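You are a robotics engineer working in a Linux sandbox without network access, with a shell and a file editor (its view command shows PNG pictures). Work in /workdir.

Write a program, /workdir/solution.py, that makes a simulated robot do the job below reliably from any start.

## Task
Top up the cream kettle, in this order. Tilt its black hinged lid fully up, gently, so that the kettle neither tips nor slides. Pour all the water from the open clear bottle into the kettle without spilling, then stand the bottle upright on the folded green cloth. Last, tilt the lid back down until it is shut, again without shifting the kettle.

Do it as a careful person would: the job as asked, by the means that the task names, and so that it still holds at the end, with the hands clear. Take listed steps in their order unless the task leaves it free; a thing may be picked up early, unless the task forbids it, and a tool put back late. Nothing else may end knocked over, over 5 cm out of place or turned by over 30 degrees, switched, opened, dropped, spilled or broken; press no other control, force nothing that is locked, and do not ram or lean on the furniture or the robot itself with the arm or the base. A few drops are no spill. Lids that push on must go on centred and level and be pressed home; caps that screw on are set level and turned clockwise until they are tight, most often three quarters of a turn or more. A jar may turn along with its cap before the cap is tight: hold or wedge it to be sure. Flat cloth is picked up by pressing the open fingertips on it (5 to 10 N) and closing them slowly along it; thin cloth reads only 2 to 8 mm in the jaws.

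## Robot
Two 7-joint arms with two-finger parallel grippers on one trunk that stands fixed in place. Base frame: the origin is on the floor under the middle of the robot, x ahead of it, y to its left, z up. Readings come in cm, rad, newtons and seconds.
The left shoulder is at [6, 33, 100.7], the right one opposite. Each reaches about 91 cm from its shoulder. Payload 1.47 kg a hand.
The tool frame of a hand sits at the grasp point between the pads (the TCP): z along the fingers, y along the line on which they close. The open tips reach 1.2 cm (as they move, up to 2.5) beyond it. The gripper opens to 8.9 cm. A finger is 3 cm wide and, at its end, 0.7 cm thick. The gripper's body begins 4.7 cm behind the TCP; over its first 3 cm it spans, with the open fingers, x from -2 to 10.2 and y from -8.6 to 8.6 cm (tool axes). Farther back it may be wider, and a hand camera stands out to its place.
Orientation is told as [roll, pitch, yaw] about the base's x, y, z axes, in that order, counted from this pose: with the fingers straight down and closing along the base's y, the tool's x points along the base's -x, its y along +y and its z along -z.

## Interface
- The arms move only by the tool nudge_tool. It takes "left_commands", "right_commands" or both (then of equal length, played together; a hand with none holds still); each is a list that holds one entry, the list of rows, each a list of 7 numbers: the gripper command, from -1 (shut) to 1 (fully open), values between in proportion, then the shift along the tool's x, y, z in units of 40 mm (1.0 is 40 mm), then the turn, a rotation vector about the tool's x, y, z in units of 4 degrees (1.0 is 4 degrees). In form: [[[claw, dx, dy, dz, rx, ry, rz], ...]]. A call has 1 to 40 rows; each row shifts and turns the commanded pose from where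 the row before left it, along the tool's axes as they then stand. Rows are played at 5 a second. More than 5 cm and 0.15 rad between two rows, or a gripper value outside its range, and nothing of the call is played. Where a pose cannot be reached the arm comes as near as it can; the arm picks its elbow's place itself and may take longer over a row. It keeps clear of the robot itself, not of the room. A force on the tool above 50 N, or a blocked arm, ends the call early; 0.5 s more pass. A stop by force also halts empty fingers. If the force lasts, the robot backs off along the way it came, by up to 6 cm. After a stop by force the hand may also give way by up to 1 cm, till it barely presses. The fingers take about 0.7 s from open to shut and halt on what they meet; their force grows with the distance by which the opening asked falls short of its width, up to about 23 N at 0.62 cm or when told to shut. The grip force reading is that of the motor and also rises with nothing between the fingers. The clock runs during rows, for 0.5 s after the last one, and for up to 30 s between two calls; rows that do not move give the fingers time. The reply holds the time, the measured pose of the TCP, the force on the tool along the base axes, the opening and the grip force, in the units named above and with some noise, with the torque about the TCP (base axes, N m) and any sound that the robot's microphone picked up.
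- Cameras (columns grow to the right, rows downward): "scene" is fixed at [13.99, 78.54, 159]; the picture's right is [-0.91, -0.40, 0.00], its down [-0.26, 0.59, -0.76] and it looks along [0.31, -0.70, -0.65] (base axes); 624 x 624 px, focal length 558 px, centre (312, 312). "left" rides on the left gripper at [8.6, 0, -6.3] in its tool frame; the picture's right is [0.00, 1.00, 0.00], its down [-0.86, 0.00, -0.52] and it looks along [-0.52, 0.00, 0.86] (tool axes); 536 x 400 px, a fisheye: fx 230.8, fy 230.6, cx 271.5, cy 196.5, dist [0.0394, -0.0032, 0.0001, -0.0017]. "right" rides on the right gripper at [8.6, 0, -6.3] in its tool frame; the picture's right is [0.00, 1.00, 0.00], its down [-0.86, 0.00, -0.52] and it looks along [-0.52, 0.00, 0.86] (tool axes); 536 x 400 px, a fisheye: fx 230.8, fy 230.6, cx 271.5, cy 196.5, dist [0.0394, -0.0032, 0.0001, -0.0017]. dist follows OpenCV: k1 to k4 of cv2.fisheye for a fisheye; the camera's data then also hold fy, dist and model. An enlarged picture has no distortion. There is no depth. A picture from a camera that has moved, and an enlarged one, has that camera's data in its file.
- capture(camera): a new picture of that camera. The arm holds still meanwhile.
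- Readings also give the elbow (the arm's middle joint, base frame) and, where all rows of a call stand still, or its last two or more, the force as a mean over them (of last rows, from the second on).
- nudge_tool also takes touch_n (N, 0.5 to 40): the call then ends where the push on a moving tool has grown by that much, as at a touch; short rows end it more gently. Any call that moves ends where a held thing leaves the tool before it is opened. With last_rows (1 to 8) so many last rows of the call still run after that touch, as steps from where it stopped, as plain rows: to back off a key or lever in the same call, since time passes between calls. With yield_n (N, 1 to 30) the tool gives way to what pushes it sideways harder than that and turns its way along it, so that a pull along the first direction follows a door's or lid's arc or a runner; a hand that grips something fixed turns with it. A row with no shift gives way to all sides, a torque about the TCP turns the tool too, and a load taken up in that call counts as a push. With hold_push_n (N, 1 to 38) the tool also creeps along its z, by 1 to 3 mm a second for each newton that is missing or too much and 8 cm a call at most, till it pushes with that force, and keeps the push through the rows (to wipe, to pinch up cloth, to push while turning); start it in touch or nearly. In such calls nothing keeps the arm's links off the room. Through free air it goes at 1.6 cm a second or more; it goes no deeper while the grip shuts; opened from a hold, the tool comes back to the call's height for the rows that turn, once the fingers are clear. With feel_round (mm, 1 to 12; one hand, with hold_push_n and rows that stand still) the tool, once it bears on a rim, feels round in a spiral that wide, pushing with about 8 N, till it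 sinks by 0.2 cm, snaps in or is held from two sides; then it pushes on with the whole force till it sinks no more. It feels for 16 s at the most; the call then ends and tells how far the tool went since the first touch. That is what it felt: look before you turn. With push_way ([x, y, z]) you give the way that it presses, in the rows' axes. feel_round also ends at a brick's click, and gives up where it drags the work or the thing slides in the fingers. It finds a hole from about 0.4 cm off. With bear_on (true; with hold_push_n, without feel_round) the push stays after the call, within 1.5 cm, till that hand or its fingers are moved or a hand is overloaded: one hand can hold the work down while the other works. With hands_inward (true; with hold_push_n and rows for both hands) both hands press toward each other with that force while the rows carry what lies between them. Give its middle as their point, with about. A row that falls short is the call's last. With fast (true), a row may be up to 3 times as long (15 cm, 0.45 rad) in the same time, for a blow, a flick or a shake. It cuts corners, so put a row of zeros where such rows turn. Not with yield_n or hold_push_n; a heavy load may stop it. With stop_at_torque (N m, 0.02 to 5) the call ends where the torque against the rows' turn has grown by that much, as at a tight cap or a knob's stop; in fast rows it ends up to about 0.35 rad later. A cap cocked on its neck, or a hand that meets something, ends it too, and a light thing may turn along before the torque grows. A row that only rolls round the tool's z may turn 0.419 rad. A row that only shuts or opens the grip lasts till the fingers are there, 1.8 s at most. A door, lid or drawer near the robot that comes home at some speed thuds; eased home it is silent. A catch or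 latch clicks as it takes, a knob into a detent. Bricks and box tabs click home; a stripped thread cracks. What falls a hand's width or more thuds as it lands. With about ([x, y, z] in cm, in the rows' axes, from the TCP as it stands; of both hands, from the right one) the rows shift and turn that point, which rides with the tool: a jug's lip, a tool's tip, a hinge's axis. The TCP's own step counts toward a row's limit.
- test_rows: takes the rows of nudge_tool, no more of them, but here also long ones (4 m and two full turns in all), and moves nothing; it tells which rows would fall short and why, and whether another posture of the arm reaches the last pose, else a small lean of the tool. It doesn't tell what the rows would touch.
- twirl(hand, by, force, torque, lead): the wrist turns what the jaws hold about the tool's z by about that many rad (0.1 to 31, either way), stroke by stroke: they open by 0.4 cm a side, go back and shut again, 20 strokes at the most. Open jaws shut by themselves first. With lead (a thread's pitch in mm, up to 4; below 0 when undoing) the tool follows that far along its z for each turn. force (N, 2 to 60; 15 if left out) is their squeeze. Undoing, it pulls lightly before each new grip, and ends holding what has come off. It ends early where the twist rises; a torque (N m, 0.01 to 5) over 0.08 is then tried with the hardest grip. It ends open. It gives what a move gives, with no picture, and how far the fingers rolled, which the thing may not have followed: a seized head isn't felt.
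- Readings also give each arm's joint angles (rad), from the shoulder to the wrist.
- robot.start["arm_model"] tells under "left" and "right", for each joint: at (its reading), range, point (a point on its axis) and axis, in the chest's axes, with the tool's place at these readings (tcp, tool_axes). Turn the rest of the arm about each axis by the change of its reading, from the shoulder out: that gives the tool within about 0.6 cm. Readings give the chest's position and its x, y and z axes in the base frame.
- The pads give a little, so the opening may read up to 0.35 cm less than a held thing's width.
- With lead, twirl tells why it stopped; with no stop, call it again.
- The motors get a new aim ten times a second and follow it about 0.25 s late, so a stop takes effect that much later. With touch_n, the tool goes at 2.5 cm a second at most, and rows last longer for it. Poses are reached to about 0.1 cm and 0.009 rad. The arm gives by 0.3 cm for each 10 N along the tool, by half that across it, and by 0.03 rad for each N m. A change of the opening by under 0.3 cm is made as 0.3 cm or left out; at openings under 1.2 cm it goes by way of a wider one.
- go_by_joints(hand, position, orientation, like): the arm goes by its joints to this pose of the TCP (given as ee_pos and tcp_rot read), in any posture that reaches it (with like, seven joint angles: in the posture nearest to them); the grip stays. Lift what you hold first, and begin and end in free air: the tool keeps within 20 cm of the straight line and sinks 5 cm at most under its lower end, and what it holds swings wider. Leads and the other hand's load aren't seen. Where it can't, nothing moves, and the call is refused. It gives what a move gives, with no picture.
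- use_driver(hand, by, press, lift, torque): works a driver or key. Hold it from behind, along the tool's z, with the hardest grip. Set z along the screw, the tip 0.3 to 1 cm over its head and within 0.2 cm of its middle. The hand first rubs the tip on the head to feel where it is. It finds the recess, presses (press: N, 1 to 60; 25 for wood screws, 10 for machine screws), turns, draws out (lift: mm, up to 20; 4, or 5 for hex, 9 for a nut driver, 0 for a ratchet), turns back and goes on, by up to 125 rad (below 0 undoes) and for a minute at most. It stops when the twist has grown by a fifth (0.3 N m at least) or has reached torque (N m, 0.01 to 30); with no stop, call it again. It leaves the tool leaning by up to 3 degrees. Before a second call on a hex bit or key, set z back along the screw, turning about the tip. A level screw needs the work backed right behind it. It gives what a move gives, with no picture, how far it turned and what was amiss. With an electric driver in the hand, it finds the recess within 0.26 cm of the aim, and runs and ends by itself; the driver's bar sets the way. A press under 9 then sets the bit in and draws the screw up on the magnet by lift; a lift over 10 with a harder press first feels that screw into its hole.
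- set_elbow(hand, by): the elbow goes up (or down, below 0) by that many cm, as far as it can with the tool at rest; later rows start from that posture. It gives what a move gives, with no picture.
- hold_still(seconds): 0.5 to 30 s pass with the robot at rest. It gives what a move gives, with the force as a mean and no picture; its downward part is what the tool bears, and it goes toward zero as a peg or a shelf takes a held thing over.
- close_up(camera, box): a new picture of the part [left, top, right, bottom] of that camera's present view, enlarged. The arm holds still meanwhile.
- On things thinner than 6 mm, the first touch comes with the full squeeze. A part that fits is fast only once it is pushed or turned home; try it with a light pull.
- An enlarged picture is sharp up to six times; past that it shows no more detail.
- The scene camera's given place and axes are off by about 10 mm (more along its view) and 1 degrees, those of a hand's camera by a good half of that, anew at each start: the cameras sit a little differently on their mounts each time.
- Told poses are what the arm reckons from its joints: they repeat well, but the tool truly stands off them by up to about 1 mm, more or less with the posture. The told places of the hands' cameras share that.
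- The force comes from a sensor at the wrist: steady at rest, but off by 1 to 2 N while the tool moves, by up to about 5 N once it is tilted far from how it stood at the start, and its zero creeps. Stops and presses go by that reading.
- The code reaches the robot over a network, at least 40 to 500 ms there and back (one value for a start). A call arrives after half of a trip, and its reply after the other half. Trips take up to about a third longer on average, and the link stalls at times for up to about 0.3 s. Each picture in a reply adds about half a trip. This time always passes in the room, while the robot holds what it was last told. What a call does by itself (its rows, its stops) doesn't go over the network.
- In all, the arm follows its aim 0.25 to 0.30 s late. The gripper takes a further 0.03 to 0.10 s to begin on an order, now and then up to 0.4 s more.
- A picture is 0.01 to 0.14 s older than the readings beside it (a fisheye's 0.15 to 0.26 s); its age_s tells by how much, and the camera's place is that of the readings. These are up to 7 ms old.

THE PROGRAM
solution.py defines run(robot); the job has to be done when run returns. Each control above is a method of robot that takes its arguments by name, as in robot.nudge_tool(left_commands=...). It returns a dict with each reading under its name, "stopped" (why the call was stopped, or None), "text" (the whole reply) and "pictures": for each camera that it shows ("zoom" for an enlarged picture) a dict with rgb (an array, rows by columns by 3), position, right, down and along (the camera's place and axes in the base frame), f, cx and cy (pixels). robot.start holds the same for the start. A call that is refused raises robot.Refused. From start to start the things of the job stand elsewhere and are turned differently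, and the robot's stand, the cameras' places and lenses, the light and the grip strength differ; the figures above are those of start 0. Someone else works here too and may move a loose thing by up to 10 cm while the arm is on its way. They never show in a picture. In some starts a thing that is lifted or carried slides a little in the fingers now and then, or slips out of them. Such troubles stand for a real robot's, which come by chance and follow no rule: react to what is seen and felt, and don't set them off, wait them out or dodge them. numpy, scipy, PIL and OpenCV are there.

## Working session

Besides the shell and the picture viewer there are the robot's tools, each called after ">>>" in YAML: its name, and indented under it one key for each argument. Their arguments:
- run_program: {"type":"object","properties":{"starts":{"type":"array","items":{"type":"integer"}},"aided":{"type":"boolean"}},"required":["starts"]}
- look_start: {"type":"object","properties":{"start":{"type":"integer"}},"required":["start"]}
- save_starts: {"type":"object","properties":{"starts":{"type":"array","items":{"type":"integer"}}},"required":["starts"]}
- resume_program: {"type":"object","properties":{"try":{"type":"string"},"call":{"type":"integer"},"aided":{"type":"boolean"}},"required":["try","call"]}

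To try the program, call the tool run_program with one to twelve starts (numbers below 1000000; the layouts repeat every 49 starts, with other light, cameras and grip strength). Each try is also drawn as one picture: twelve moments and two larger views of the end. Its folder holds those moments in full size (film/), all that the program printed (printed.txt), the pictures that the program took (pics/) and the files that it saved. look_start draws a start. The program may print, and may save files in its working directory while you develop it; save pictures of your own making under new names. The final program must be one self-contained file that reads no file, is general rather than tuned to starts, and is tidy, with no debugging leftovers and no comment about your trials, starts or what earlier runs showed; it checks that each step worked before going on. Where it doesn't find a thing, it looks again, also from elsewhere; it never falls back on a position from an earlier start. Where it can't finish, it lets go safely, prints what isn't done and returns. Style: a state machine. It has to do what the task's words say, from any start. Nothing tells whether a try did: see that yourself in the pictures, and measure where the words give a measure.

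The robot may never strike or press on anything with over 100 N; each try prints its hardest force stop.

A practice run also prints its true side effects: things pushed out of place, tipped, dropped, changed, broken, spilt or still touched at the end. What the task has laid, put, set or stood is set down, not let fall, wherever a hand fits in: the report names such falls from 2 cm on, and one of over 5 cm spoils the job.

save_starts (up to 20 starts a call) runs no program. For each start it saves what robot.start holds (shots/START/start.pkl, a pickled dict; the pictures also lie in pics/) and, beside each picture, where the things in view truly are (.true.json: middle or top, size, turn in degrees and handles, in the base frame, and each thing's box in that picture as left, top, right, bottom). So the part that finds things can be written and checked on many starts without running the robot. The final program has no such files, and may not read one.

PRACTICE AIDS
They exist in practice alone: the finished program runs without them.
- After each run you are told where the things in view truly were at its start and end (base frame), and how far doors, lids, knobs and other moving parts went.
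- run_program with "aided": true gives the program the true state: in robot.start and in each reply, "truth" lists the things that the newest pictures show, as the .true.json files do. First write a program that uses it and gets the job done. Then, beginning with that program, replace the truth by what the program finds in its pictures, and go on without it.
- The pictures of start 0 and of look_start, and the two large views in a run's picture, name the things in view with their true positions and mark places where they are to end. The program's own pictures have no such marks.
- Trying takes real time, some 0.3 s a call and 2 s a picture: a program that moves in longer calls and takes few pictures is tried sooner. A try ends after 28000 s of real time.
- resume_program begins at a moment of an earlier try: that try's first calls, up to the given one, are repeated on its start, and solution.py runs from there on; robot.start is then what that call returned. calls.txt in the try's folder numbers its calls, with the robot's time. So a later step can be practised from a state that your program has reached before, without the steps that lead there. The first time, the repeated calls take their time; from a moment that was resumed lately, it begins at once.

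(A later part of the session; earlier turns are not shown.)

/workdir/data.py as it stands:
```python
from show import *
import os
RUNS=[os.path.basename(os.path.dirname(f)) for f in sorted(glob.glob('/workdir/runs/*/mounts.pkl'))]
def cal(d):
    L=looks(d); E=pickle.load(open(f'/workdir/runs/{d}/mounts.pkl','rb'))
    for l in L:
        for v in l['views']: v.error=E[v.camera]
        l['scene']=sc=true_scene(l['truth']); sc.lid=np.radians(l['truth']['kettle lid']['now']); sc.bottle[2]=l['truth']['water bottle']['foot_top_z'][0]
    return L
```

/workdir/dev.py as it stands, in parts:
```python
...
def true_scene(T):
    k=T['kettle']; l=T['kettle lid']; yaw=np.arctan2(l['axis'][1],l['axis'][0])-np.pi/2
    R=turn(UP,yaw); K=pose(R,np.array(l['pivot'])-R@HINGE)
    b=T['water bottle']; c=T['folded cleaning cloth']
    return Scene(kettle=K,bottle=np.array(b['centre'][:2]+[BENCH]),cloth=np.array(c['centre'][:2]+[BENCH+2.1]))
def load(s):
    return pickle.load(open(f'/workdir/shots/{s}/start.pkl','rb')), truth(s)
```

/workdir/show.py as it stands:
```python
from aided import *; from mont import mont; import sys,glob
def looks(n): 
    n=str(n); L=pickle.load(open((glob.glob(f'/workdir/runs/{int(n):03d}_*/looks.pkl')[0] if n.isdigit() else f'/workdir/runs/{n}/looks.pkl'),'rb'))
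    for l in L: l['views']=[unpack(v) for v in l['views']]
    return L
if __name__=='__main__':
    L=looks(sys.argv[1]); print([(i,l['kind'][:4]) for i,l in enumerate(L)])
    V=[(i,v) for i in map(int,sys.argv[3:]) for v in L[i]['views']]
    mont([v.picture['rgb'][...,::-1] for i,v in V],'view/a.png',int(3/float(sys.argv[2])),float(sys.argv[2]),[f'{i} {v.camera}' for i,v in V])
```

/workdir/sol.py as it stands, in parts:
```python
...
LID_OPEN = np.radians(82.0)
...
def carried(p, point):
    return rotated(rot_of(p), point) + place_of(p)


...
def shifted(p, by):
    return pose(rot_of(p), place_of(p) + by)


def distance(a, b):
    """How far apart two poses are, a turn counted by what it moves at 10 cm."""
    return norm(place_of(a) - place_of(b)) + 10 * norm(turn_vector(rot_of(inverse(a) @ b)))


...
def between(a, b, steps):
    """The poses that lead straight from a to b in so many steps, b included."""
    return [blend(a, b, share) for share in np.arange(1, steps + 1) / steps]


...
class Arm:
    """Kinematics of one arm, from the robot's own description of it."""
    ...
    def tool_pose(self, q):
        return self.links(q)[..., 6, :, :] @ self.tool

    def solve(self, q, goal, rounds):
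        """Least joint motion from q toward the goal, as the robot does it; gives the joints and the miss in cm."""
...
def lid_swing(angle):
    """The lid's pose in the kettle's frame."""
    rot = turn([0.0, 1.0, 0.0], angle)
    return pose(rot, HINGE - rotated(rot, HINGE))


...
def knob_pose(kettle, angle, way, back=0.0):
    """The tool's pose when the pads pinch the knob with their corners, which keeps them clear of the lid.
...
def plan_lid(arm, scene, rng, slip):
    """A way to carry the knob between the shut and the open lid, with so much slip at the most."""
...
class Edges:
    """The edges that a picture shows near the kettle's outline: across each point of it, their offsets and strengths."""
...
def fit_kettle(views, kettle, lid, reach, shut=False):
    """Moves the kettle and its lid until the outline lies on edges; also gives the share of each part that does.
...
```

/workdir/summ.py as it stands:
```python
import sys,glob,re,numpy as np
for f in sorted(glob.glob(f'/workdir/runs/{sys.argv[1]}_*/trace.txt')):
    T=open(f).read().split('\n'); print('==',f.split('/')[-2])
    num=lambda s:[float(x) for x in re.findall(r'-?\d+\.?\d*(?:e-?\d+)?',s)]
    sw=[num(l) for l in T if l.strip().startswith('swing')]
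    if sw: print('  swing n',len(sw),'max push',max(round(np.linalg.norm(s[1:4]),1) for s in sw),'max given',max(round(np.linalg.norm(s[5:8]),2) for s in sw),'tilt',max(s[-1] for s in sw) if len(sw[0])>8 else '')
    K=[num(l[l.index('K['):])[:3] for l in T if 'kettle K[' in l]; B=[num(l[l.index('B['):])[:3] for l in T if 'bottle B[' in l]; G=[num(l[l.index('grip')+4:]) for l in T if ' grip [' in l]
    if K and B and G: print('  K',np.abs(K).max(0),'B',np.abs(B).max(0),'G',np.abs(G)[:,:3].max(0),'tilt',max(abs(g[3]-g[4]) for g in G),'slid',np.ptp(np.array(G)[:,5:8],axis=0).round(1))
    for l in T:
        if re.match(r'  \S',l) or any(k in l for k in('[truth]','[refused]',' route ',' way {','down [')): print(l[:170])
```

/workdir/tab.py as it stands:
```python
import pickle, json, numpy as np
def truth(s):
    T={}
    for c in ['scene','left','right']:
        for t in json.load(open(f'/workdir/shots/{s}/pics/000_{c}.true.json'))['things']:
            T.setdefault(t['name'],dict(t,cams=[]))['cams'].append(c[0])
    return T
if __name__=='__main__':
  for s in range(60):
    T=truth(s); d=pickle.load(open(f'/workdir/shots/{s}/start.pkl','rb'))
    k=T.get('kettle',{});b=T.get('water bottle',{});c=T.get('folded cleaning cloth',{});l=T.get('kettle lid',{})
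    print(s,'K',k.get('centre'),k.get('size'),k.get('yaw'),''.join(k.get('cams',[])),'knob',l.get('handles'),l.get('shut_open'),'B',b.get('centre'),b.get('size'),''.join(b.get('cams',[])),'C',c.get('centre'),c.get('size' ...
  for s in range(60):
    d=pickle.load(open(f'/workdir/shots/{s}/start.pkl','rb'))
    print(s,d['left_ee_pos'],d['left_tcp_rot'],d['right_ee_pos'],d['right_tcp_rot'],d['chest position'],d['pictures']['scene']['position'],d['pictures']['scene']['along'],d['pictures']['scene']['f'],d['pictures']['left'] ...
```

```bash
cd /workdir; OMP_NUM_THREADS=1 python summ.py 030; cat > ka.py <<'EOF'
from data import *
np.set_printoptions(suppress=True,precision=2,linewidth=200)
for d in RUNS:
    if d[:3] not in sys.argv[1:]: continue
    for i,l in enumerate(cal(d)):
        if l['kind']=='kettle' and l.get('args'):
            sc=l['args'][0]; k,lid,a=fit_kettle(l['views'],sc.kettle,sc.lid,1.2,shut=sc.lid<LID_IS_SHUT)
            if a.mean()<0.75 or a[LID]<0.65:
                n=[np.bincount(Edges(v,k,lid,0.7).parts,minlength=4) for v in l['views']]
                print(d,i,a,a.mean().round(2),carried(k@lid_swing(lid),KNOB)-l['truth']['kettle lid']['handles'][0],round(D(lid)),[v.camera[0] for v in l['views']],*n)
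EOF
OMP_NUM_THREADS=1 python ka.py 026 028 030
```

```text
== 030_start80
  swing n 45 max push 4.3 max given 0.3 tilt 0.0
  K [0.19 0.31 0.07] B [0.1  0.07 0.21] G [0.09 0.11 0.37] tilt 0.0 slid [0. 0. 0.]
    lid way {spin:1.62 lean:-0.83 slip:0. score:1. hand:right} 
  the kettle or its lid is no longer as it was
    lid way {spin:1.58 lean:-0.88 slip:0. score:1. hand:right} 
  the kettle or its lid is no longer as it was
    lid way {spin:1.54 lean:-0.76 slip:0. score:1. hand:right} 
  the kettle or its lid is no longer as it was
    lid way {spin:-1.6 lean:-0.68 slip:0. score:1. hand:right} 
    take way {facing:-0.73 score:0.85 hand:left pour:{facing:-0.88 veer:-1.57 wary:0.98 score:0.85 hand:left}} [-0.6  0.   9.3] 
    stand way {facing:0.58 score:1. hand:left} [61.5 36.5 78. ] 
    down [0.1  0.11 0.25] 
    lid way {spin:1.6 lean:-0.81 slip:0. score:1. hand:right} 
== 030_start84
  swing n 51 max push 3.6 max given 0.66 tilt 0.0
  K [0.29 0.18 0.07] B [0.08 0.2  0.29] G [0.26 0.12 0.39] tilt 0.0 slid [0. 0. 0.]
    lid way {spin:0.01 lean:0.24 slip:0. score:1. hand:right} 
  the right arm has taken another posture than it was to
    lid way {spin:-1.93 lean:0.38 slip:0. score:1. hand:right} 
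    take way {facing:0.17 score:1. hand:left pour:{facing:-0.62 veer:-1.53 wary:0.26 score:1. hand:left}} [-0.6  0.   9.3] 
    stand way {facing:-0.75 score:1. hand:left} [54.5 39.  78. ] 
    down [ 0.03 -0.12  0.33] 
    lid way {spin:-1.91 lean:0.35 slip:0. score:1. hand:right} 
026_start12 4 [0.83 0.85 0.9  0.65] 0.81 [ 0.05  0.04 -0.02] 0 ['l', 'r', 's'] [33 20 80 57] [28  0 26 36] [16  0 68 21]
026_start7 2 [0.73 0.92 0.89 0.6 ] 0.79 [-0.2  -0.02  0.05] 0 ['l', 'r', 's'] [57 25 80 53] [14  0 58 45] [25  0 14 36]
026_start7 3 [0.73 0.96 0.96 0.49] 0.78 [-0.16  0.04  0.09] 0 ['l', 'r', 's'] [56 25 80 50] [53  0 76 60] [25  0 67 47]
026_start7 4 [0.76 0.96 0.95 0.54] 0.81 [-0.14  0.06  0.1 ] 0 ['l', 'r', 's'] [50 25 80 38] [44  0 73 67] [25  0 68 41]
026_start8 2 [0.93 1.   0.78 0.59] 0.83 [-0.   -0.04  0.03] 0 ['l', 'r', 's'] [62 26 58 56] [ 0  0 61 63] [60 24 40 49]
026_start8 3 [0.93 1.   0.89 0.58] 0.85 [ 0.03 -0.07  0.03] 0 ['l', 'r', 's'] [62 26 58 56] [ 0  0 51 57] [60 24 42 45]
026_start8 4 [0.93 1.   0.89 0.54] 0.84 [ 0.01 -0.05  0.04] 0 ['l', 'r', 's'] [62 26 58 56] [ 0  0 49 52] [60 24 42 26]
028_start15 31 [0.87 0.94 0.87 0.63] 0.83 [-0.04 -0.08  0.02] 82 ['l', 'r', 's'] [54 25 80 65] [ 4  0 19 81] [34  7 69 58]
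028_start16 3 [0.91 0.96 0.96 0.59] 0.86 [0.17 0.21 0.02] 0 ['l', 'r', 's'] [54 26 80 54] [44  0 74 60] [34  0 73 62]
028_start16 4 [0.91 0.96 0.94 0.64] 0.86 [0.13 0.22 0.05] 0 ['l', 'r', 's'] [54 26 80 54] [33  0 62 71] [33  0 73 51]
028_start16 18 [0.6  0.92 0.92 0.64] 0.77 [0.15 0.02 0.04] 81 ['l', 'r', 's'] [54 26 80 64] [45  0  2 35] [30  0 73 64]
028_start16 30 [0.7  0.96 0.92 0.62] 0.8 [0.31 0.11 0.04] 80 ['l', 'r', 's'] [54 26 80 57] [51  0 12 34] [30  0 73 65]
028_start19 16 [0.81 0.2  0.97 0.96] 0.73 [-0.27 -0.2  -0.07] 81 ['l', 'r', 's'] [37  0  0 25] [40  1 77 58] [66  3 41 52]
028_start19 22 [0.86 0.13 0.94 0.93] 0.72 [-0.34 -0.14 -0.06] 81 ['l', 'r', 's'] [66  0  3 41] [40  0 77 58] [66  3 43 52]
028_start23 26 [0.59 0.96 0.9  0.63] 0.77 [-0.04 -0.17 -0.1 ] 82 ['l', 'r', 's'] [64 26 80 80] [18  0  0 34] [58  0 63 77]
028_start24 5 [0.74 0.64 0.95 0.66] 0.75 [-0.04 -0.11 -0.16] 0 ['l', 'r', 's'] [54 25 80 51] [55  0 80 70] [39  0 72 49]
030_start80 2 [0.86 0.96 0.91 0.57] 0.82 [0.01 0.06 0.  ] 0 ['l', 'r', 's'] [56 25 80 52] [30  0 63 47] [60 24 80 42]
030_start80 3 [0.88 0.96 0.97 0.29] 0.77 [-0.03  0.09 -0.  ] 0 ['l', 'r', 's'] [56 25 80 52] [54  0 80 46] [40 24 71  2]
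030_start80 5 [0.83 0.96 0.9  0.56] 0.81 [-0.01  0.04 -0.01] 0 ['l', 'r', 's'] [56 25 80 52] [16  0 48 46] [60 24 78 42]
030_start80 6 [0.87 0.96 0.96 0.28] 0.77 [-0.03  0.04  0.02] 0 ['l', 'r', 's'] [55 25 80 53] [51  0 79 58] [38 24 50  0]
030_start80 8 [0.93 0.96 0.91 0.55] 0.84 [0.03 0.08 0.01] 0 ['l', 'r', 's'] [56 25 80 52] [53  0 79 46] [60 24 80 41]
030_start80 9 [0.91 0.96 0.93 0.34] 0.79 [-0.04  0.11 -0.  ] 0 ['l', 'r', 's'] [56 25 80 52] [61  0 78 45] [53 24 80 11]
030_start80 11 [0.95 0.92 0.91 0.63] 0.85 [-0.19 -0.05  0.  ] 0 ['l', 'r', 's'] [56 25 80 53] [57  0 79 48] [60 24 80 42]
030_start80 12 [0.96 0.92 0.89 0.53] 0.83 [-0.14 -0.01  0.  ] 0 ['l', 'r', 's'] [56 25 80 52] [61  0 80 45] [60 24 80 42]
030_start80 13 [0.95 0.92 0.92 0.52] 0.83 [-0.16 -0.01 -0.01] 0 ['l', 'r', 's'] [56 25 80 52] [56  0 78 47] [60 24 80 42]
030_start80 35 [0.89 0.96 0.92 0.59] 0.84 [-0.15  0.31 -0.01] 82 ['l', 'r', 's'] [56 25 80 67] [12  0 37 63] [62 24 76 81]
030_start80 36 [0.9  0.96 0.96 0.6 ] 0.85 [-0.1   0.18 -0.04] 82 ['l', 'r', 's'] [56 25 66 67] [35  0 71 68] [62 24 76 81]
030_start80 37 [0.9  0.96 0.93 0.57] 0.84 [-0.13  0.16 -0.07] 82 ['l', 'r', 's'] [55 25 77 54] [26  0 49 71] [62 24 76 81]
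```

```bash
cd /workdir && cat > solution.py <<'EOF'
def run(robot):
    s=robot.start
    print({k:v for k,v in s.items() if k not in('pictures','truth','text')}); print(s['text'])
    for dz in (-1.5,):
        r=robot.test_rows(right_commands=[[[0.1,0,0,dz/6,0,0,0]]*6]); print(r['text'])
    for i in range(3):
        r=robot.nudge_tool(right_commands=[[[0.1,0,0,-0.15,0,0,0]]*3]); print(r['text'])
EOF
cat > ka2.py <<'EOF'
from data import *
np.set_printoptions(suppress=True,precision=2,linewidth=200)
W=[];R=[]
for d in RUNS:
    if d[:3] not in sys.argv[1:]: continue
    for i,l in enumerate(cal(d)):
        if l['kind']=='kettle' and l.get('args') and i%3==0:
            sc=l['args'][0]
            if sc.lid<LID_IS_SHUT:
                k,lid,a=fit_kettle(l['views'],sc.kettle,LID_OPEN,1.2); W.append((round(a[LID],2),round(D(lid))))
            k,lid,a=fit_kettle(l['views'],shifted(sc.kettle,[3,3,0]),sc.lid,1.2,shut=sc.lid<LID_IS_SHUT); R.append((round(a.mean(),2),round(distance(k,sc.kettle),1)))
print(sorted(W)); print(sorted(R))
EOF
OMP_NUM_THREADS=1 python ka2.py 026 028 | sed 's/np.float64//g'
```

```text
[((0.04), 69), ((0.06), 81), ((0.07), 82), ((0.07), 86), ((0.08), 64), ((0.08), 83), ((0.08), 93), ((0.09), 84), ((0.1), 79), ((0.1), 80), ((0.11), 77), ((0.11), 77), ((0.12), 72), ((0.12), 87), ((0.13), 77), ((0.14), 82), ((0.15), 79), ((0.16), 74), ((0.18), 68), ((0.27), 74)]
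[((0.06), (4.5)), ((0.07), (5.2)), ((0.08), (4.4)), ((0.09), (4.2)), ((0.09), (4.2)), ((0.09), (4.5)), ((0.09), (4.7)), ((0.1), (5.4)), ((0.1), (5.5)), ((0.1), (5.7)), ((0.1), (5.8)), ((0.11), (3.7)), ((0.11), (4.4)), ((0.11), (4.8)), ((0.11), (6.6)), ((0.12), (3.4)), ((0.12), (3.8)), ((0.12), (4.6)), ((0.12), (4.6)), ((0.12), (4.9)), ((0.12), (5.8)), ((0.12), (6.2)), ((0.13), (4.5)), ((0.13), (5.1)), ((0.13), (5.1)), ((0.13), (5.8)), ((0.13), (5.9)), ((0.13), (7.3)), ((0.14), (4.4)), ((0.14), (4.5)), ((0.14), (4.7)), ((0.14), (4.9)), ((0.14), (5.7)), ((0.14), (6.7)), ((0.14), (7.0)), ((0.15), (4.3)), ((0.15), (5.2)), ((0.15), (5.9)), ((0.15), (6.0)), ((0.16), (4.3)), ((0.16), (4.4)), ((0.16), (4.9)), ((0.17), (4.9)), ((0.18), (4.1)), ((0.18), (4.3)), ((0.18), (6.4)), ((0.2), (3.0)), ((0.2), (4.4)), ((0.2), (4.4)), ((0.2), (6.1)), ((0.22), (2.5)), ((0.22), (3.4)), ((0.23), (4.2)), ((0.24), (4.5)), ((0.24), (5.5)), ((0.25), (3.0)), ((0.25), (3.7)), ((0.28), (4.6)), ((0.29), (3.7)), ((0.29), (4.2)), ((0.31), (2.4))]
```

>>> resume_program:
  try: "029_start84"
  call: 324

```text
start 84: the program ran to its end; ended at 535 s after 4 calls; force stops 0; side effects: none; picture: runs/031_start84/film.png
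truly, at the start (base frame, cm): kettle lid middle [68.2, -31.1, 95.9], turned to -0.0 degrees (shut 0.0, open 82.0); water bottle middle [74.4, -0.4, 86.6], turned -95.0 degrees; kettle middle [66.0, -32.9, 85.8], turned -139.0 degrees; folded cleaning cloth middle [54.8, 38.6, 77.0], turned -33.0 degrees
truly, at the end (base frame, cm): kettle lid middle [67.6, -31.2, 95.9], turned to -0.0 degrees (shut 0.0, open 82.0); water bottle middle [54.7, 38.8, 88.7], turned -148.0 degrees; kettle middle [65.5, -33.0, 85.8], turned -139.0 degrees; folded cleaning cloth middle [54.8, 38.6, 77.0], turned -33.0 degrees; kettle switch middle [57.3, -27.3, 78.2], turned to 0.0 degrees (shut 0.0, open 14.0); lid middle [53.0, -5.0, 76.6], turned -90.0 degrees; stained cotton rag middle [97.1, -38.7, 76.3], its own corners [[77.8, -23.4, 76.7], [81.9, -55.7, 76.4], [114.4, -53.0, 76.5], [110.3, -20.5, 76.3]], 100% lying open
truly, parts that move: kettle lid turns from 0 (shut) to 82 (open) degrees: -0 at the start, -0 to 82 on the way, -0 at the end; kettle switch turns from 0 (shut) to 14 (open) degrees: -0 at the start, -0 to -0 on the way, 0 at the end
 by 1.0 cm and 0.0 rad; another posture of the arm reaches the last pose)
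time_s: 532.0
left_ee_pos: [30.28, 52.6, 127.94]
left_tcp_rot: [0.532, 1.139, 2.831]
left_contact_force: [-0.7, 2.2, -1.7]
left_moment: [-0.34, -0.23, -0.14]
left_opening: 8.88
left_finger_force: 0.0
left_joint angles: [0.051, -0.649, -0.955, 1.852, 0.696, 1.773, -1.295]
left_elbow: [-9.12, 38.09, 125.9]
right_ee_pos: [67.78, -30.27, 101.68]
right_tcp_rot: [0.0, 0.401, -2.901]
right_contact_force: [0.2, 0.4, 0.3]
right_moment: [-0.06, 0.06, -0.03]
right_opening: 4.96
right_finger_force: 0.1
right_joint angles: [0.208, 1.136, -1.541, 0.471, -1.602, -1.593, 2.641]
right_elbow: [33.08, -32.6, 112.9]
right joints allow a turn about the tool's z of: [0.0, 0.0]
chest position: [-0.01, 0.01, 100.7]
chest axes: [[1.0, 0.0, 0.0], [0.0, 1.0, 0.0], [0.0, 0.0, 1.0]]
time_s: 533.3
left_ee_pos: [30.28, 52.6, 127.93]
left_tcp_rot: [0.532, 1.139, 2.831]
left_contact_force: [-0.5, 1.9, -1.5]
left_moment: [-0.31, -0.2, -0.14]
left_opening: 8.88
left_finger_force: 0.0
left_joint angles: [0.051, -0.649, -0.955, 1.852, 0.696, 1.773, -1.295]
left_elbow: [-9.12, 38.09, 125.9]
right_ee_pos: [67.57, -30.31, 102.19]
right_tcp_rot: [0.0, 0.403, -2.901]
right_contact_force: [0.2, 0.7, 0.3]
right_moment: [-0.1, 0.06, -0.02]
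right_opening: 4.96
right_finger_force: 0.0
right_joint angles: [0.222, 1.129, -1.559, 0.494, -1.593, -1.604, 2.628]
right_elbow: [33.0, -32.28, 113.21]
right hand out of reach, approached as far as the arm can: row 2 (row 2: the arm is stretched; short by 0.6 cm and 0.0 rad)
right joints allow a turn about the tool's z of: [0.349, -5.76]
chest position: [-0.01, 0.01, 100.7]
chest axes: [[1.0, 0.0, 0.0], [0.0, 1.0, 0.0], [0.0, 0.0, 1.0]]
time_s: 534.7
left_ee_pos: [30.28, 52.6, 127.94]
left_tcp_rot: [0.532, 1.139, 2.831]
left_contact_force: [-0.5, 2.1, -1.5]
left_moment: [-0.33, -0.21, -0.16]
left_opening: 8.88
left_finger_force: 0.0
left_joint angles: [0.051, -0.649, -0.955, 1.852, 0.696, 1.773, -1.295]
left_elbow: [-9.12, 38.09, 125.9]
right_ee_pos: [66.88, -30.52, 103.86]
right_tcp_rot: [0.002, 0.405, -2.901]
right_contact_force: [0.2, 0.7, 0.5]
right_moment: [-0.09, 0.09, -0.05]
right_opening: 4.96
right_finger_force: 0.1
right_joint angles: [0.216, 1.103, -1.562, 0.485, -1.6, -1.627, 2.634]
right_elbow: [32.7, -32.51, 113.9]
right joints allow a turn about the tool's z of: [0.349, -5.76]
chest position: [-0.01, 0.01, 100.7]
chest axes: [[1.0, 0.0, 0.0], [0.0, 1.0, 0.0], [0.0, 0.0, 1.0]]
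```

```bash
cd /workdir && head -c 5000 runs/031_start84/printed.txt; grep -l test_rows runs/*/calls.txt | head; python - <<'EOF'
import pickle,numpy as np
np.set_printoptions(suppress=True,precision=2,linewidth=200)
for d,t0,t1 in (('030_start84',60,112),('028_start24',56,104)):
  L=pickle.load(open(f'/workdir/runs/{d}/log.pkl','rb'))
  for n,k,r in L:
    if 'time_s' in r and t0<r['time_s']<t1 and n=='go_by_joints': print(r['time_s'],np.array(k['like']),np.array(r['right_joint angles']),r['right_elbow'],r['right_ee_pos'])
  print()
EOF
```

```text
{'stopped': None, 'time_s': 530.1, 'left_ee_pos': [30.28, 52.6, 127.94], 'left_tcp_rot': [0.532, 1.139, 2.831], 'left_contact_force': [-0.7, 2.1, -1.6], 'left_mean force': [-0.66, 2.04, -1.75], 'left_moment': [-0.34, -0.23, -0.14], 'left_opening': 8.88, 'left_finger_force': 0.1, 'left_joint angles': [0.051, -0.649, -0.955, 1.852, 0.696, 1.773, -1.295], 'left_elbow': [-9.12, 38.09, 125.9], 'right_ee_pos': [68.63, -30.14, 100.23], 'right_tcp_rot': [-0.002, 0.41, -2.902], 'right_contact_force': [0.2, 0.8, 0.3], 'right_mean force': [0.32, 0.72, 0.48], 'right_moment': [-0.1, 0.06, -0.04], 'right_opening': 4.96, 'right_finger_force': 0.0, 'right_joint angles': [0.202, 1.155, -1.513, 0.463, -1.609, -1.557, 2.646], 'right_elbow': [33.4, -32.71, 112.21], "right joints allow a turn about the tool's z of": [0.0, 0.0], 'chest position': [-0.01, 0.01, 100.7], 'chest axes': [[1.0, 0.0, 0.0], [0.0, 1.0, 0.0], [0.0, 0.0, 1.0]], 'arm_model': {'left': {'at': [0.6175, -0.15673, 0.01885, 1.51442, 0.00297, 1.78408, -2.5028], 'range': [[-3.05433, 3.05433], [-2.02458, 2.05949], [-3.05433, 3.05433], [-0.05236, 3.15905], [-3.05433, 3.05433], [-1.65806, 3.10669], [-3.05433, 3.05433]], 'point': [[6.0, 33.0, 0.0], [6.0, 33.0, 0.0], [2.27, 35.65, 28.94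], [6.44, 32.57, 29.76], [32.02, 13.62, 44.58], [32.02, 13.62, 44.58], [38.13, 9.1, 34.88]], 'axis': [[0.0, 0.0, -1.0], [0.579, 0.8153, 0.0], [0.1273, -0.0904, -0.9877], [0.5941, 0.8044, 0.0029], [-0.7858, 0.5812, -0.2115], [0.5946, 0.804, 0.0], [0.0002, -0.0001, 1.0]], 'slides': [False, False, False, False, False, False, False], 'tcp': [38.13, 9.1, 19.9], 'tool_axes': [[-1.0, -0.002, 0.0002], [-0.002, 1.0, 0.0001], [-0.0002, 0.0001, -1.0]]}, 'right': {'at': [1.4776, -0.65712, -0.70668, 1.69594, -0.43947, 1.94116, -2.42653], 'range': [[-3.05433, 3.05433], [-2.02458, 2.05949], [-3.05433, 3.05433], [-0.05236, 3.15905], [-3.05433, 3.05433], [-1.65806, 3.10669], [-3.05433, 3.05433]], 'point': [[6.0, -33.0, 0.0], [6.0, -33.0, 0.0], [4.33, -50.82, 23.2], [8.02, -47.99, 25.64], [32.38, -31.23, 44.58], [32.38, -31.23, 44.58], [38.13, -26.25, 34.88]], 'axis': [[0.0, 0.0, 1.0], [-0.9957, 0.0931, 0.0], [-0.0568, -0.6082, 0.7917], [-0.7093, 0.5827, 0.3967], [0.7042, 0.6108, 0.3621], [-0.6552, 0.7554, 0.0], [0.0001, 0.0001, -1.0]], 'slides': [False, False, False, False, False, False, False], 'tcp': [38.13, -26.24, 19.9], 'tool_axes': [[-1.0, 0.0005, -0.0001], [0.0005, 1.0, 0.0001], [0.0001, 0.0001, -1.0]]}}}
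time_s: 530.1
left_ee_pos: [30.28, 52.6, 127.94]
left_tcp_rot: [0.532, 1.139, 2.831]
left_contact_force: [-0.7, 2.1, -1.6]
left_mean force: [-0.66, 2.04, -1.75]
left_moment: [-0.34, -0.23, -0.14]
left_opening: 8.88
left_finger_force: 0.1
left_joint angles: [0.051, -0.649, -0.955, 1.852, 0.696, 1.773, -1.295]
left_elbow: [-9.12, 38.09, 125.9]
right_ee_pos: [68.63, -30.14, 100.23]
right_tcp_rot: [-0.002, 0.41, -2.902]
right_contact_force: [0.2, 0.8, 0.3]
right_mean force: [0.32, 0.72, 0.48]
right_moment: [-0.1, 0.06, -0.04]
right_opening: 4.96
right_finger_force: 0.0
right_joint angles: [0.202, 1.155, -1.513, 0.463, -1.609, -1.557, 2.646]
right_elbow: [33.4, -32.71, 112.21]
right joints allow a turn about the tool's z of: [0.0, 0.0]
chest position: [-0.01, 0.01, 100.7]
chest axes: [[1.0, 0.0, 0.0], [0.0, 1.0, 0.0], [0.0, 0.0, 1.0]]
right hand would fall short: row 4 (row 4: joint 6 at its end (1 is at the shoulder); short by 1.0 cm and 0.0 rad; another posture of the arm reaches the last pose)
time_s: 532.0
left_ee_pos: [30.28, 52.6, 127.94]
left_tcp_rot: [0.532, 1.139, 2.831]
left_contact_force: [-0.7, 2.2, -1.7]
left_moment: [-0.34, -0.23, -0.14]
left_opening: 8.88
left_finger_force: 0.0
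left_joint angles: [0.051, -0.649, -0.955, 1.852, 0.696, 1.773, -1.295]
left_elbow: [-9.12, 38.09, 125.9]
right_ee_pos: [67.78, -30.27, 101.68]
right_tcp_rot: [0.0, 0.401, -2.901]
right_contact_force: [0.2, 0.4, 0.3]
right_moment: [-0.06, 0.06, -0.03]
right_opening: 4.96
right_finger_force: 0.1
right_joint angles: [0.208, 1.136, -1.541, 0.471, -1.602, -1.593, 2.641]
right_elbow: [33.08, -32.6, 112.9]
right joints allow a turn about the tool's z of: [0.0, 0.0]
chest position: [-0.01, 0.01, 100.7]
chest axes: [[1.0, 0.0, 0.0], [0.0, 1.0, 0.0], [0.0, 0.0, 1.0]]
time_s: 533.3
left_ee_pos: [30.28, 52.6, 127.93]
left_tcp_rot: [0.532, 1.139, 2.831]
left_contact_force: [-0.5, 1.9, -1.5]
left_moment: [-0.31, -0.2, -0.14]
left_opening: 8.88
left_finger_force: 0.0
left_joint angles: [0.051, -0.649, -0.955, 1.852, 0.696, 1.773, -1.295]
left_elbow: [-9.12, 38.09, 125.9]
right_ee_pos: [67.57, -30.31, 102.19]
right_tcp_rot: [0.0, 0.403, -2.901]
right_contact_force: [0.2, 0.7, 0.3]
right_moment: [-0.1, 0.06, -0.02]
right_opening: 4.96
right_finger_force: 0.0
right_joint angles: [0.222, 1.129, -1.559, 0.494, -1.593, -1.604, 2.628]
right_elbow: [33.0, -32.28, 113.21]
right hand out of reach, approached as far as the arm can: row 2 (row 2: the arm is stretched; short by 0.6 cm and 0.0 rad)
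right joints allow a turn about the tool's runs/004_start0/calls.txt
runs/031_start84/calls.txt
60.2 [ 0.1  -0.62 -0.73  1.85  0.49  1.64 -0.87] [ 0.1  -0.62 -0.73  1.85  0.49  1.64 -0.87] [-7.5, -37.88, 126.8] [35.64, -47.62, 126.3]
61.7 [ 0.1  -0.7  -0.96  1.86  0.66  1.74 -1.26] [ 0.04 -0.65 -0.95  1.86  0.7   1.77 -1.3 ] [-9.21, -38.0, 125.78] [30.21, -52.62, 127.89]
89.2 [-0.09 -0.75 -0.65  1.85  0.96  1.77 -1.67] [-0.11 -0.74 -0.64  1.85  0.96  1.78 -1.67] [-10.91, -34.4, 125.21] [28.76, -41.49, 139.37]
90.7 [-0.22 -0.84 -0.34  1.84  1.22  1.78 -2.04] [-0.17 -0.85 -0.35  1.85  1.19  1.74 -2.03] [-12.9, -31.5, 123.61] [24.55, -27.76, 147.28]
92.2 [-0.31 -0.74 -0.05  1.82  1.14  1.75 -2.02] [-0.32 -0.74 -0.04  1.82  1.15  1.75 -2.02] [-9.12, -28.21, 125.91] [30.95, -18.39, 141.62]
93.6 [-0.4  -0.63  0.25  1.8   1.07  1.72 -2.  ] [-0.35 -0.62  0.24  1.79  1.05  1.7  -1.99] [-5.69, -27.4, 127.52] [35.21, -10.44, 134.34]
95.0 [-0.48 -0.53  0.55  1.77  0.99  1.69 -1.98] [-0.43 -0.51  0.52  1.78  0.97  1.66 -1.97] [-2.4, -26.31, 128.53] [36.78, -3.71, 126.66]
96.4 [-0.57 -0.42  0.85  1.75  0.92  1.65 -1.96] [-0.48 -0.38  0.81  1.75  0.88  1.62 -1.94] [1.11, -26.12, 129.19] [35.73, 2.09, 119.79]
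97.8 [-0.66 -0.32  1.15  1.72  0.84  1.62 -1.94] [-0.57 -0.27  1.1   1.73  0.8   1.58 -1.91] [3.9, -26.11, 129.61] [32.41, 7.02, 114.79]
99.2 [-0.74 -0.21  1.44  1.7   0.77  1.59 -1.92] [-0.73 -0.2   1.44  1.7   0.76  1.59 -1.92] [5.62, -25.59, 129.49] [27.17, 11.01, 112.03]
100.6 [-0.83 -0.11  1.74  1.67  0.7   1.56 -1.9 ] [-0.81 -0.12  1.71  1.67  0.7   1.57 -1.91] [6.81, -26.3, 129.7] [20.72, 14.02, 112.12]
102.0 [-1.05  0.18  2.03  1.75  0.56  1.37 -1.81] [-0.95  0.23  1.97  1.75  0.51  1.34 -1.78] [12.7, -33.99, 129.69] [24.49, 12.58, 116.33]
103.4 [-1.32  0.54  2.01  1.95  0.45  1.04 -1.67] [-1.28  0.59  2.01  1.95  0.39  1.02 -1.63] [14.7, -45.51, 126.31] [42.33, 0.9, 117.83]
105.7 [-1.58  0.9   2.    2.14  0.33  0.71 -1.53] [-1.6   0.86  2.    2.13  0.4   0.73 -1.57] [10.1, -53.9, 121.49] [52.93, -15.09, 118.01]
109.2 [-1.85  1.27  1.98  2.34  0.22  0.38 -1.4 ] [-1.49 -0.35  0.87  2.23  1.77  1.68 -2.1 ] [9.4, -25.8, 129.4] [55.82, -32.42, 118.4]
110.8 [-1.16 -0.42  0.49  2.15  1.54  1.69 -1.92] [-1.08 -0.41  0.43  2.16  1.52  1.66 -1.93] [4.5, -25.49, 129.51] [51.2, -31.67, 123.32]

57.1 [ 0.1  -0.7  -0.96  1.86  0.66  1.74 -1.26] [ 0.05 -0.65 -0.95  1.85  0.7   1.77 -1.3 ] [-9.09, -38.02, 125.9] [30.22, -52.53, 127.97]
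81.8 [ 0.1  -0.5  -0.59  1.83  0.73  1.94 -1.16] [ 0.09 -0.49 -0.58  1.83  0.74  1.95 -1.17] [-3.69, -36.8, 128.6] [34.36, -34.47, 127.48]
83.2 [ 0.16 -0.35 -0.22  1.81  0.76  2.11 -1.03] [ 0.17 -0.35 -0.23  1.81  0.76  2.11 -1.03] [1.01, -35.01, 130.01] [30.75, -18.65, 123.93]
85.4 [ 0.22 -0.21  0.15  1.79  0.79  2.28 -0.9 ] [ 0.23 -0.21  0.14  1.79  0.79  2.27 -0.9 ] [4.92, -32.51, 130.41] [21.45, -8.53, 120.67]
86.9 [ 0.27 -0.06  0.51  1.77  0.83  2.44 -0.78] [ 0.43 -0.06  0.36  1.77  0.82  2.44 -0.77] [8.08, -29.99, 130.2] [10.44, -5.3, 119.89]
88.4 [ 0.15  0.09  0.74  1.61  0.82  2.29 -0.39] [ 0.17  0.09  0.72  1.61  0.82  2.3  -0.39] [11.9, -28.49, 129.5] [12.42, 0.22, 119.88]
89.9 [ 0.02  0.24  0.97  1.45  0.82  2.15 -0.  ] [ 0.04  0.23  0.94  1.45  0.82  2.15 -0.01] [15.59, -28.3, 128.49] [14.46, 4.9, 122.51]
91.4 [-0.1   0.38  1.2   1.29  0.81  2.    0.38] [-0.08  0.38  1.17  1.28  0.82  2.01  0.38] [19.2, -29.2, 127.11] [17.54, 7.95, 128.37]
92.8 [-0.42  0.63  1.5   1.3   0.72  1.64  0.74] [-0.41  0.61  1.47  1.28  0.74  1.66  0.73] [23.93, -35.02, 124.39] [31.49, 8.08, 132.42]
94.3 [-0.81  0.81  1.65  1.63  0.55  1.22  0.69] [-0.79  0.55  1.42  1.6   0.85  1.38  0.52] [21.0, -40.7, 125.31] [46.05, 2.47, 123.25]
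95.7 [-1.01  0.91  1.73  1.79  0.47  1.01  0.66] [-1.01  0.84  1.7   1.78  0.54  1.04  0.61] [21.8, -48.5, 120.61] [50.95, -2.53, 120.01]
97.8 [-1.2   1.    1.8   1.96  0.38  0.8   0.64] [-1.24  0.86  1.76  1.94  0.58  0.86  0.5 ] [17.89, -51.59, 120.61] [54.36, -8.31, 117.93]
99.0 [-1.4   1.1   1.88  2.12  0.29  0.59  0.61] [-1.47  0.89  1.85  2.09  0.64  0.68  0.38] [13.21, -54.1, 120.39] [56.23, -14.6, 117.26]
100.3 [-1.6   1.19  1.96  2.29  0.21  0.38  0.58] [-1.71  0.93  1.98  2.24  0.75  0.5   0.2 ] [7.59, -55.7, 119.9] [56.47, -21.29, 117.99]
101.7 [-1.79  1.28  2.03  2.45  0.12  0.17  0.56] [-2.02  0.9   2.15  2.35  1.1   0.43 -0.15] [0.82, -54.1, 121.09] [54.98, -27.88, 119.85]
```

```bash
cd /workdir && grep -h "would\|reach" runs/004_start0/printed.txt | head -5; cat dev.py | head -40; cat t.py | head -50; sed -n 262,290p runs/029_start84/calls.txt | tr '\n' ';'
```

```text
right hand out of reach, approached as far as the arm can: row 15 (row 15: joint 7 at its end (1 is at the shoulder); short by 2.9 cm and 0.0 rad)
chest axes: [[1.0, 0.0001, 0.0], [-0.0001, 1.0, 0.0], [0.0, 0.0, 1.0]] [] ['stopped', 'text', 'time_s', 'left_ee_pos', 'left_tcp_rot', 'left_contact_force', 'left_moment', 'left_opening', 'left_finger_force', 'left_joint angles', 'left_elbow', 'right_ee_pos', 'right_tcp_rot', 'right_contact_force', 'right_moment', 'right_opening', 'right_finger_force', 'right_joint angles', 'right_elbow', 'right hand out of reach, approached as far as the arm can', "right joints allow a turn about the tool's z of", 'chest position', 'chest axes', 'truth', 'pictures']
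right hand out of reach, approached as far as the arm can: row 2 (row 2: joint 7 at its end (1 is at the shoulder); short by 0.6 cm and 0.122 rad)
{'stopped': None, 'text': 'every row is in reach', 'every row is in reach': '', 'truth': [{'name': 'kettle lid', 'centre': [69.1, -16.2, 96.0], 'handles': [[69.8, -17.6, 98.4]], 'moves': 'turns', 'axis': [-0.9, -0.43, 0.0], 'pivot': [66.6, -10.9, 95.9], 'now': -0.0, 'shut_open': [0.0, 82.0]}, {'name': 'water bottle', 'centre': [48.3, 10.7, 86.6], 'size': [6.4, 6.4, 21.3], 'yaw': -123.0, 'tilt': 0, 'foot_top_z': [76.0, 97.3]}, {'name': 'kettle', 'centre': [68.0, -13.8, 85.9], 'size': [21.9, 15.6, 19.6], 'yaw': 116.0, 'tilt': 1, 'foot_top_z': [75.8, 96.0], 'handles': [[64.0, -5.3, 87.2]]}, {'name': 'folded cleaning cloth', 'centre': [49.7, 36.2, 77.0], 'size': [16.1, 16.8, 2.0], 'yaw': -25.0, 'tilt': 0, 'foot_top_z': [75.9, 78.1]}, {'name': 'kettle switch', 'centre': [75.8, -7.6, 78.3], 'handles': [[76.1, -7.2, 78.7]], 'moves': 'turns', 'axis': [-0.82, 0.57, -0.02], 'pivot': [73.6, -10.8, 78.3], 'now': 0.0, 'shut_open': [0.0, 14.0]}], 'pictures': {}}
import pickle, json, numpy as np
import sol
from sol import *
from tab import truth
def true_scene(T):
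    k=T['kettle']; l=T['kettle lid']; yaw=np.arctan2(l['axis'][1],l['axis'][0])-np.pi/2
    R=turn(UP,yaw); K=pose(R,np.array(l['pivot'])-R@HINGE)
    b=T['water bottle']; c=T['folded cleaning cloth']
    return Scene(kettle=K,bottle=np.array(b['centre'][:2]+[BENCH]),cloth=np.array(c['centre'][:2]+[BENCH+2.1]))
def load(s):
    return pickle.load(open(f'/workdir/shots/{s}/start.pkl','rb')), truth(s)
from dev import *
import time,sys
D=np.degrees
for s in list(map(int,sys.argv[2:]) if sys.argv[2:] else range(49))[int(sys.argv[1])::2]:
    d,T=load(s); sc=true_scene(T); rng=np.random.default_rng(0); t=time.time(); A={h:Arm(h,d) for h in HANDS}
    w=best_of(plan_lid(A[h],sc,rng,slip) for slip in (0,1.2) for h in ('right','left'))
    out=f"lid {w['hand'][0]} {w['score']:.2f} sp{D(wrap(w['spin'])):4.0f} ln{D(w['lean']):3.0f} sl{D(w['slip']):3.0f}" if w else 'lid -'
    sc.lid=LID_OPEN
    w=best_of(plan_take_and_pour(A[h],bottle_grip(*g),v,sc,rng) for g in GRIPS for h in HANDS for v in ((-2,0),(0,2)))
    if w:
        y=w['pour']; c=plan_stand(A[w['hand']],sc.cloth,w['grip'],sc,rng,y['ready'])
        r=c and plan_route(A[w['hand']],y['ready'],c['first'],replace(sc,bottle=None),rng,inverse(w['grip'])) is not None
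        out+=f" | {w['hand'][0]} {w['score']:.2f} h{w['grip'][2,3]} tf{D(w['facing']):4.0f} f{D(y['facing']):4.0f} v{D(y['veer']):4.0f} w{y['wary']:.1f} set {c and round(c['score'],2)} {r} {y['ready'].round(1)}"
    print(f"{s:2d}",place_of(sc.kettle)[:2].round(0),f"{T['kettle']['yaw']:4.0f}",out,round(time.time()-t),flush=True)
262 421.3 s close_up;263 426.0 s close_up;264 426.4 s close_up;265 426.9 s close_up;266 432.0 s nudge_tool;267 433.8 s go_by_joints;268 435.4 s go_by_joints;269 436.9 s go_by_joints;270 438.4 s go_by_joints;271 439.9 s go_by_joints;272 441.4 s go_by_joints;273 442.7 s go_by_joints;274 445.0 s hold_still;275 446.7 s go_by_joints;276 448.1 s go_by_joints;277 449.6 s go_by_joints;278 451.0 s go_by_joints;279 452.5 s go_by_joints;280 453.9 s go_by_joints;281 456.2 s hold_still;282 456.4 s close_up;283 456.9 s close_up;284 457.3 s close_up;285 463.7 s nudge_tool;286 467.2 s nudge_tool;287 467.5 s close_up;288 468.0 s close_up;289 468.5 s close_up;290 471.8 s nudge_tool;
```

```bash
cd /workdir && cat > t84.py <<'EOF'
from dev import *
np.set_printoptions(suppress=True,precision=2,linewidth=200)
d,T=load(35); sc=true_scene(T); sc.lid=LID_OPEN; sc.bottle=sc.cloth; arm=Arm('right',d)
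sc.shunned=(np.array([-1.85,1.27,1.98,2.34,.22,.38,-1.4]),)
for seed in range(14):
    w=plan_lid(arm,sc,np.random.default_rng(seed),0.0)
    if not w: print(None); continue
    q=w['open']; P=[arm.tool_pose(q)]+[knob_pose(sc.kettle,LID_OPEN,w,6)]+[knob_pose(sc.kettle,a,w) for a in np.linspace(LID_OPEN,0,17)]+[knob_pose(sc.kettle,0,w,6)]
    Q=[]
    for a,b in zip(P,P[1:]):
        for g in between(a,b,10): q,m=arm.solve(q,g,3)
        Q.append(q)
    print(f"{w['score']:.2f} spin {w['spin']:.2f} lean {w['lean']:.2f}",'open',w['open'],'knob',w['on knob'],'sim',Q[-2],round(float(m),2))
EOF
OMP_NUM_THREADS=1 python t84.py
```

```text
1.00 spin -1.87 lean 0.37 open [-0.48 -0.54  0.13  2.42  1.64  0.72  0.03] knob [-0.14  0.52  0.44  1.34 -0.6   1.3   1.55] sim [-0.08  0.5   0.34  1.35 -0.55  1.28  1.52] 0.0
1.00 spin 0.01 lean 0.32 open [-0.41 -0.23 -0.21  2.33  1.81  1.45 -2.16] knob [ 0.05  0.37 -0.08  1.55  0.3   1.01 -0.89] sim [ 0.09  0.37 -0.13  1.55  0.32  1.01 -0.9 ] 0.0
1.00 spin -1.87 lean 0.35 open [-0.37 -0.53  0.04  2.42  1.61  0.7   0.02] knob [-0.06  0.5   0.31  1.34 -0.51  1.28  1.5 ] sim [ 0.01  0.49  0.21  1.34 -0.46  1.27  1.47] 0.0
1.00 spin -1.87 lean 0.36 open [-0.2  -0.54 -0.07  2.42  1.58  0.6   0.01] knob [ 0.04  0.48  0.17  1.36 -0.46  1.25  1.47] sim [ 0.11  0.48  0.08  1.36 -0.41  1.24  1.45] 0.01
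1.00 spin -0.05 lean 0.33 open [-0.73 -0.24  0.08  2.35  1.87  1.5  -2.1 ] knob [-0.19  0.36  0.21  1.58  0.17  0.95 -0.76] sim [-0.16  0.35  0.17  1.58  0.18  0.96 -0.77] 0.0
1.00 spin -0.44 lean 0.37 open [-1.92  0.98  1.59  2.29 -1.57 -0.62  0.9 ] knob [-1.01  0.83  1.45  1.64 -0.94  1.08  0.29] sim [-1.01  0.82  1.44  1.64 -0.92  1.07  0.28] 0.0
1.00 spin -0.06 lean 0.34 open [-0.89 -0.25  0.23  2.36  1.89  1.53 -2.08] knob [-0.29  0.36  0.33  1.59  0.11  0.94 -0.71] sim [-0.26  0.36  0.3   1.59  0.12  0.94 -0.72] 0.0
1.00 spin -0.50 lean 0.18 open [-1.98  1.46  1.9   2.49 -0.43  0.12 -0.3 ] knob [-0.65  0.6   0.96  1.43 -0.51  1.18  0.11] sim [-0.68  0.62  1.01  1.43 -0.55  1.2   0.14] 0.01
1.00 spin -0.11 lean 0.33 open [-0.53 -0.26 -0.08  2.37  1.85  1.43 -2.05] knob [-0.06  0.34  0.05  1.59  0.21  0.95 -0.72] sim [-0.01  0.34  0.01  1.59  0.23  0.95 -0.73] 0.0
1.00 spin -0.07 lean 0.33 open [-0.47 -0.25 -0.15  2.36  1.84  1.43 -2.09] knob [-0.    0.35 -0.01  1.58  0.25  0.97 -0.79] sim [ 0.04  0.35 -0.07  1.58  0.27  0.97 -0.8 ] 0.0
1.00 spin -1.80 lean 0.36 open [-0.52 -0.55  0.16  2.43  1.68  0.76 -0.08] knob [-0.17  0.5   0.46  1.38 -0.59  1.26  1.47] sim [-0.11  0.48  0.37  1.39 -0.54  1.24  1.45] 0.01
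1.00 spin -1.84 lean 0.33 open [ 0.29 -0.6  -0.45  2.42  1.43  0.41 -0.01] knob [ 0.42  0.5  -0.37  1.36 -0.14  1.2   1.27] sim [ 0.51  0.52 -0.5   1.36 -0.07  1.19  1.23] 0.01
1.00 spin -0.53 lean 0.35 open [-1.94  1.05  1.63  2.31 -1.61 -0.52  0.98] knob [-0.96  0.73  1.35  1.63 -0.83  1.04  0.33] sim [-0.96  0.73  1.35  1.63 -0.83  1.04  0.33] 0.0
1.00 spin 0.01 lean 0.33 open [-0.66 -0.22  0.01  2.33  1.84  1.5  -2.15] knob [-0.13  0.37  0.14  1.55  0.2   0.99 -0.84] sim [-0.1   0.37  0.09  1.55  0.22  0.99 -0.85] 0.0
```

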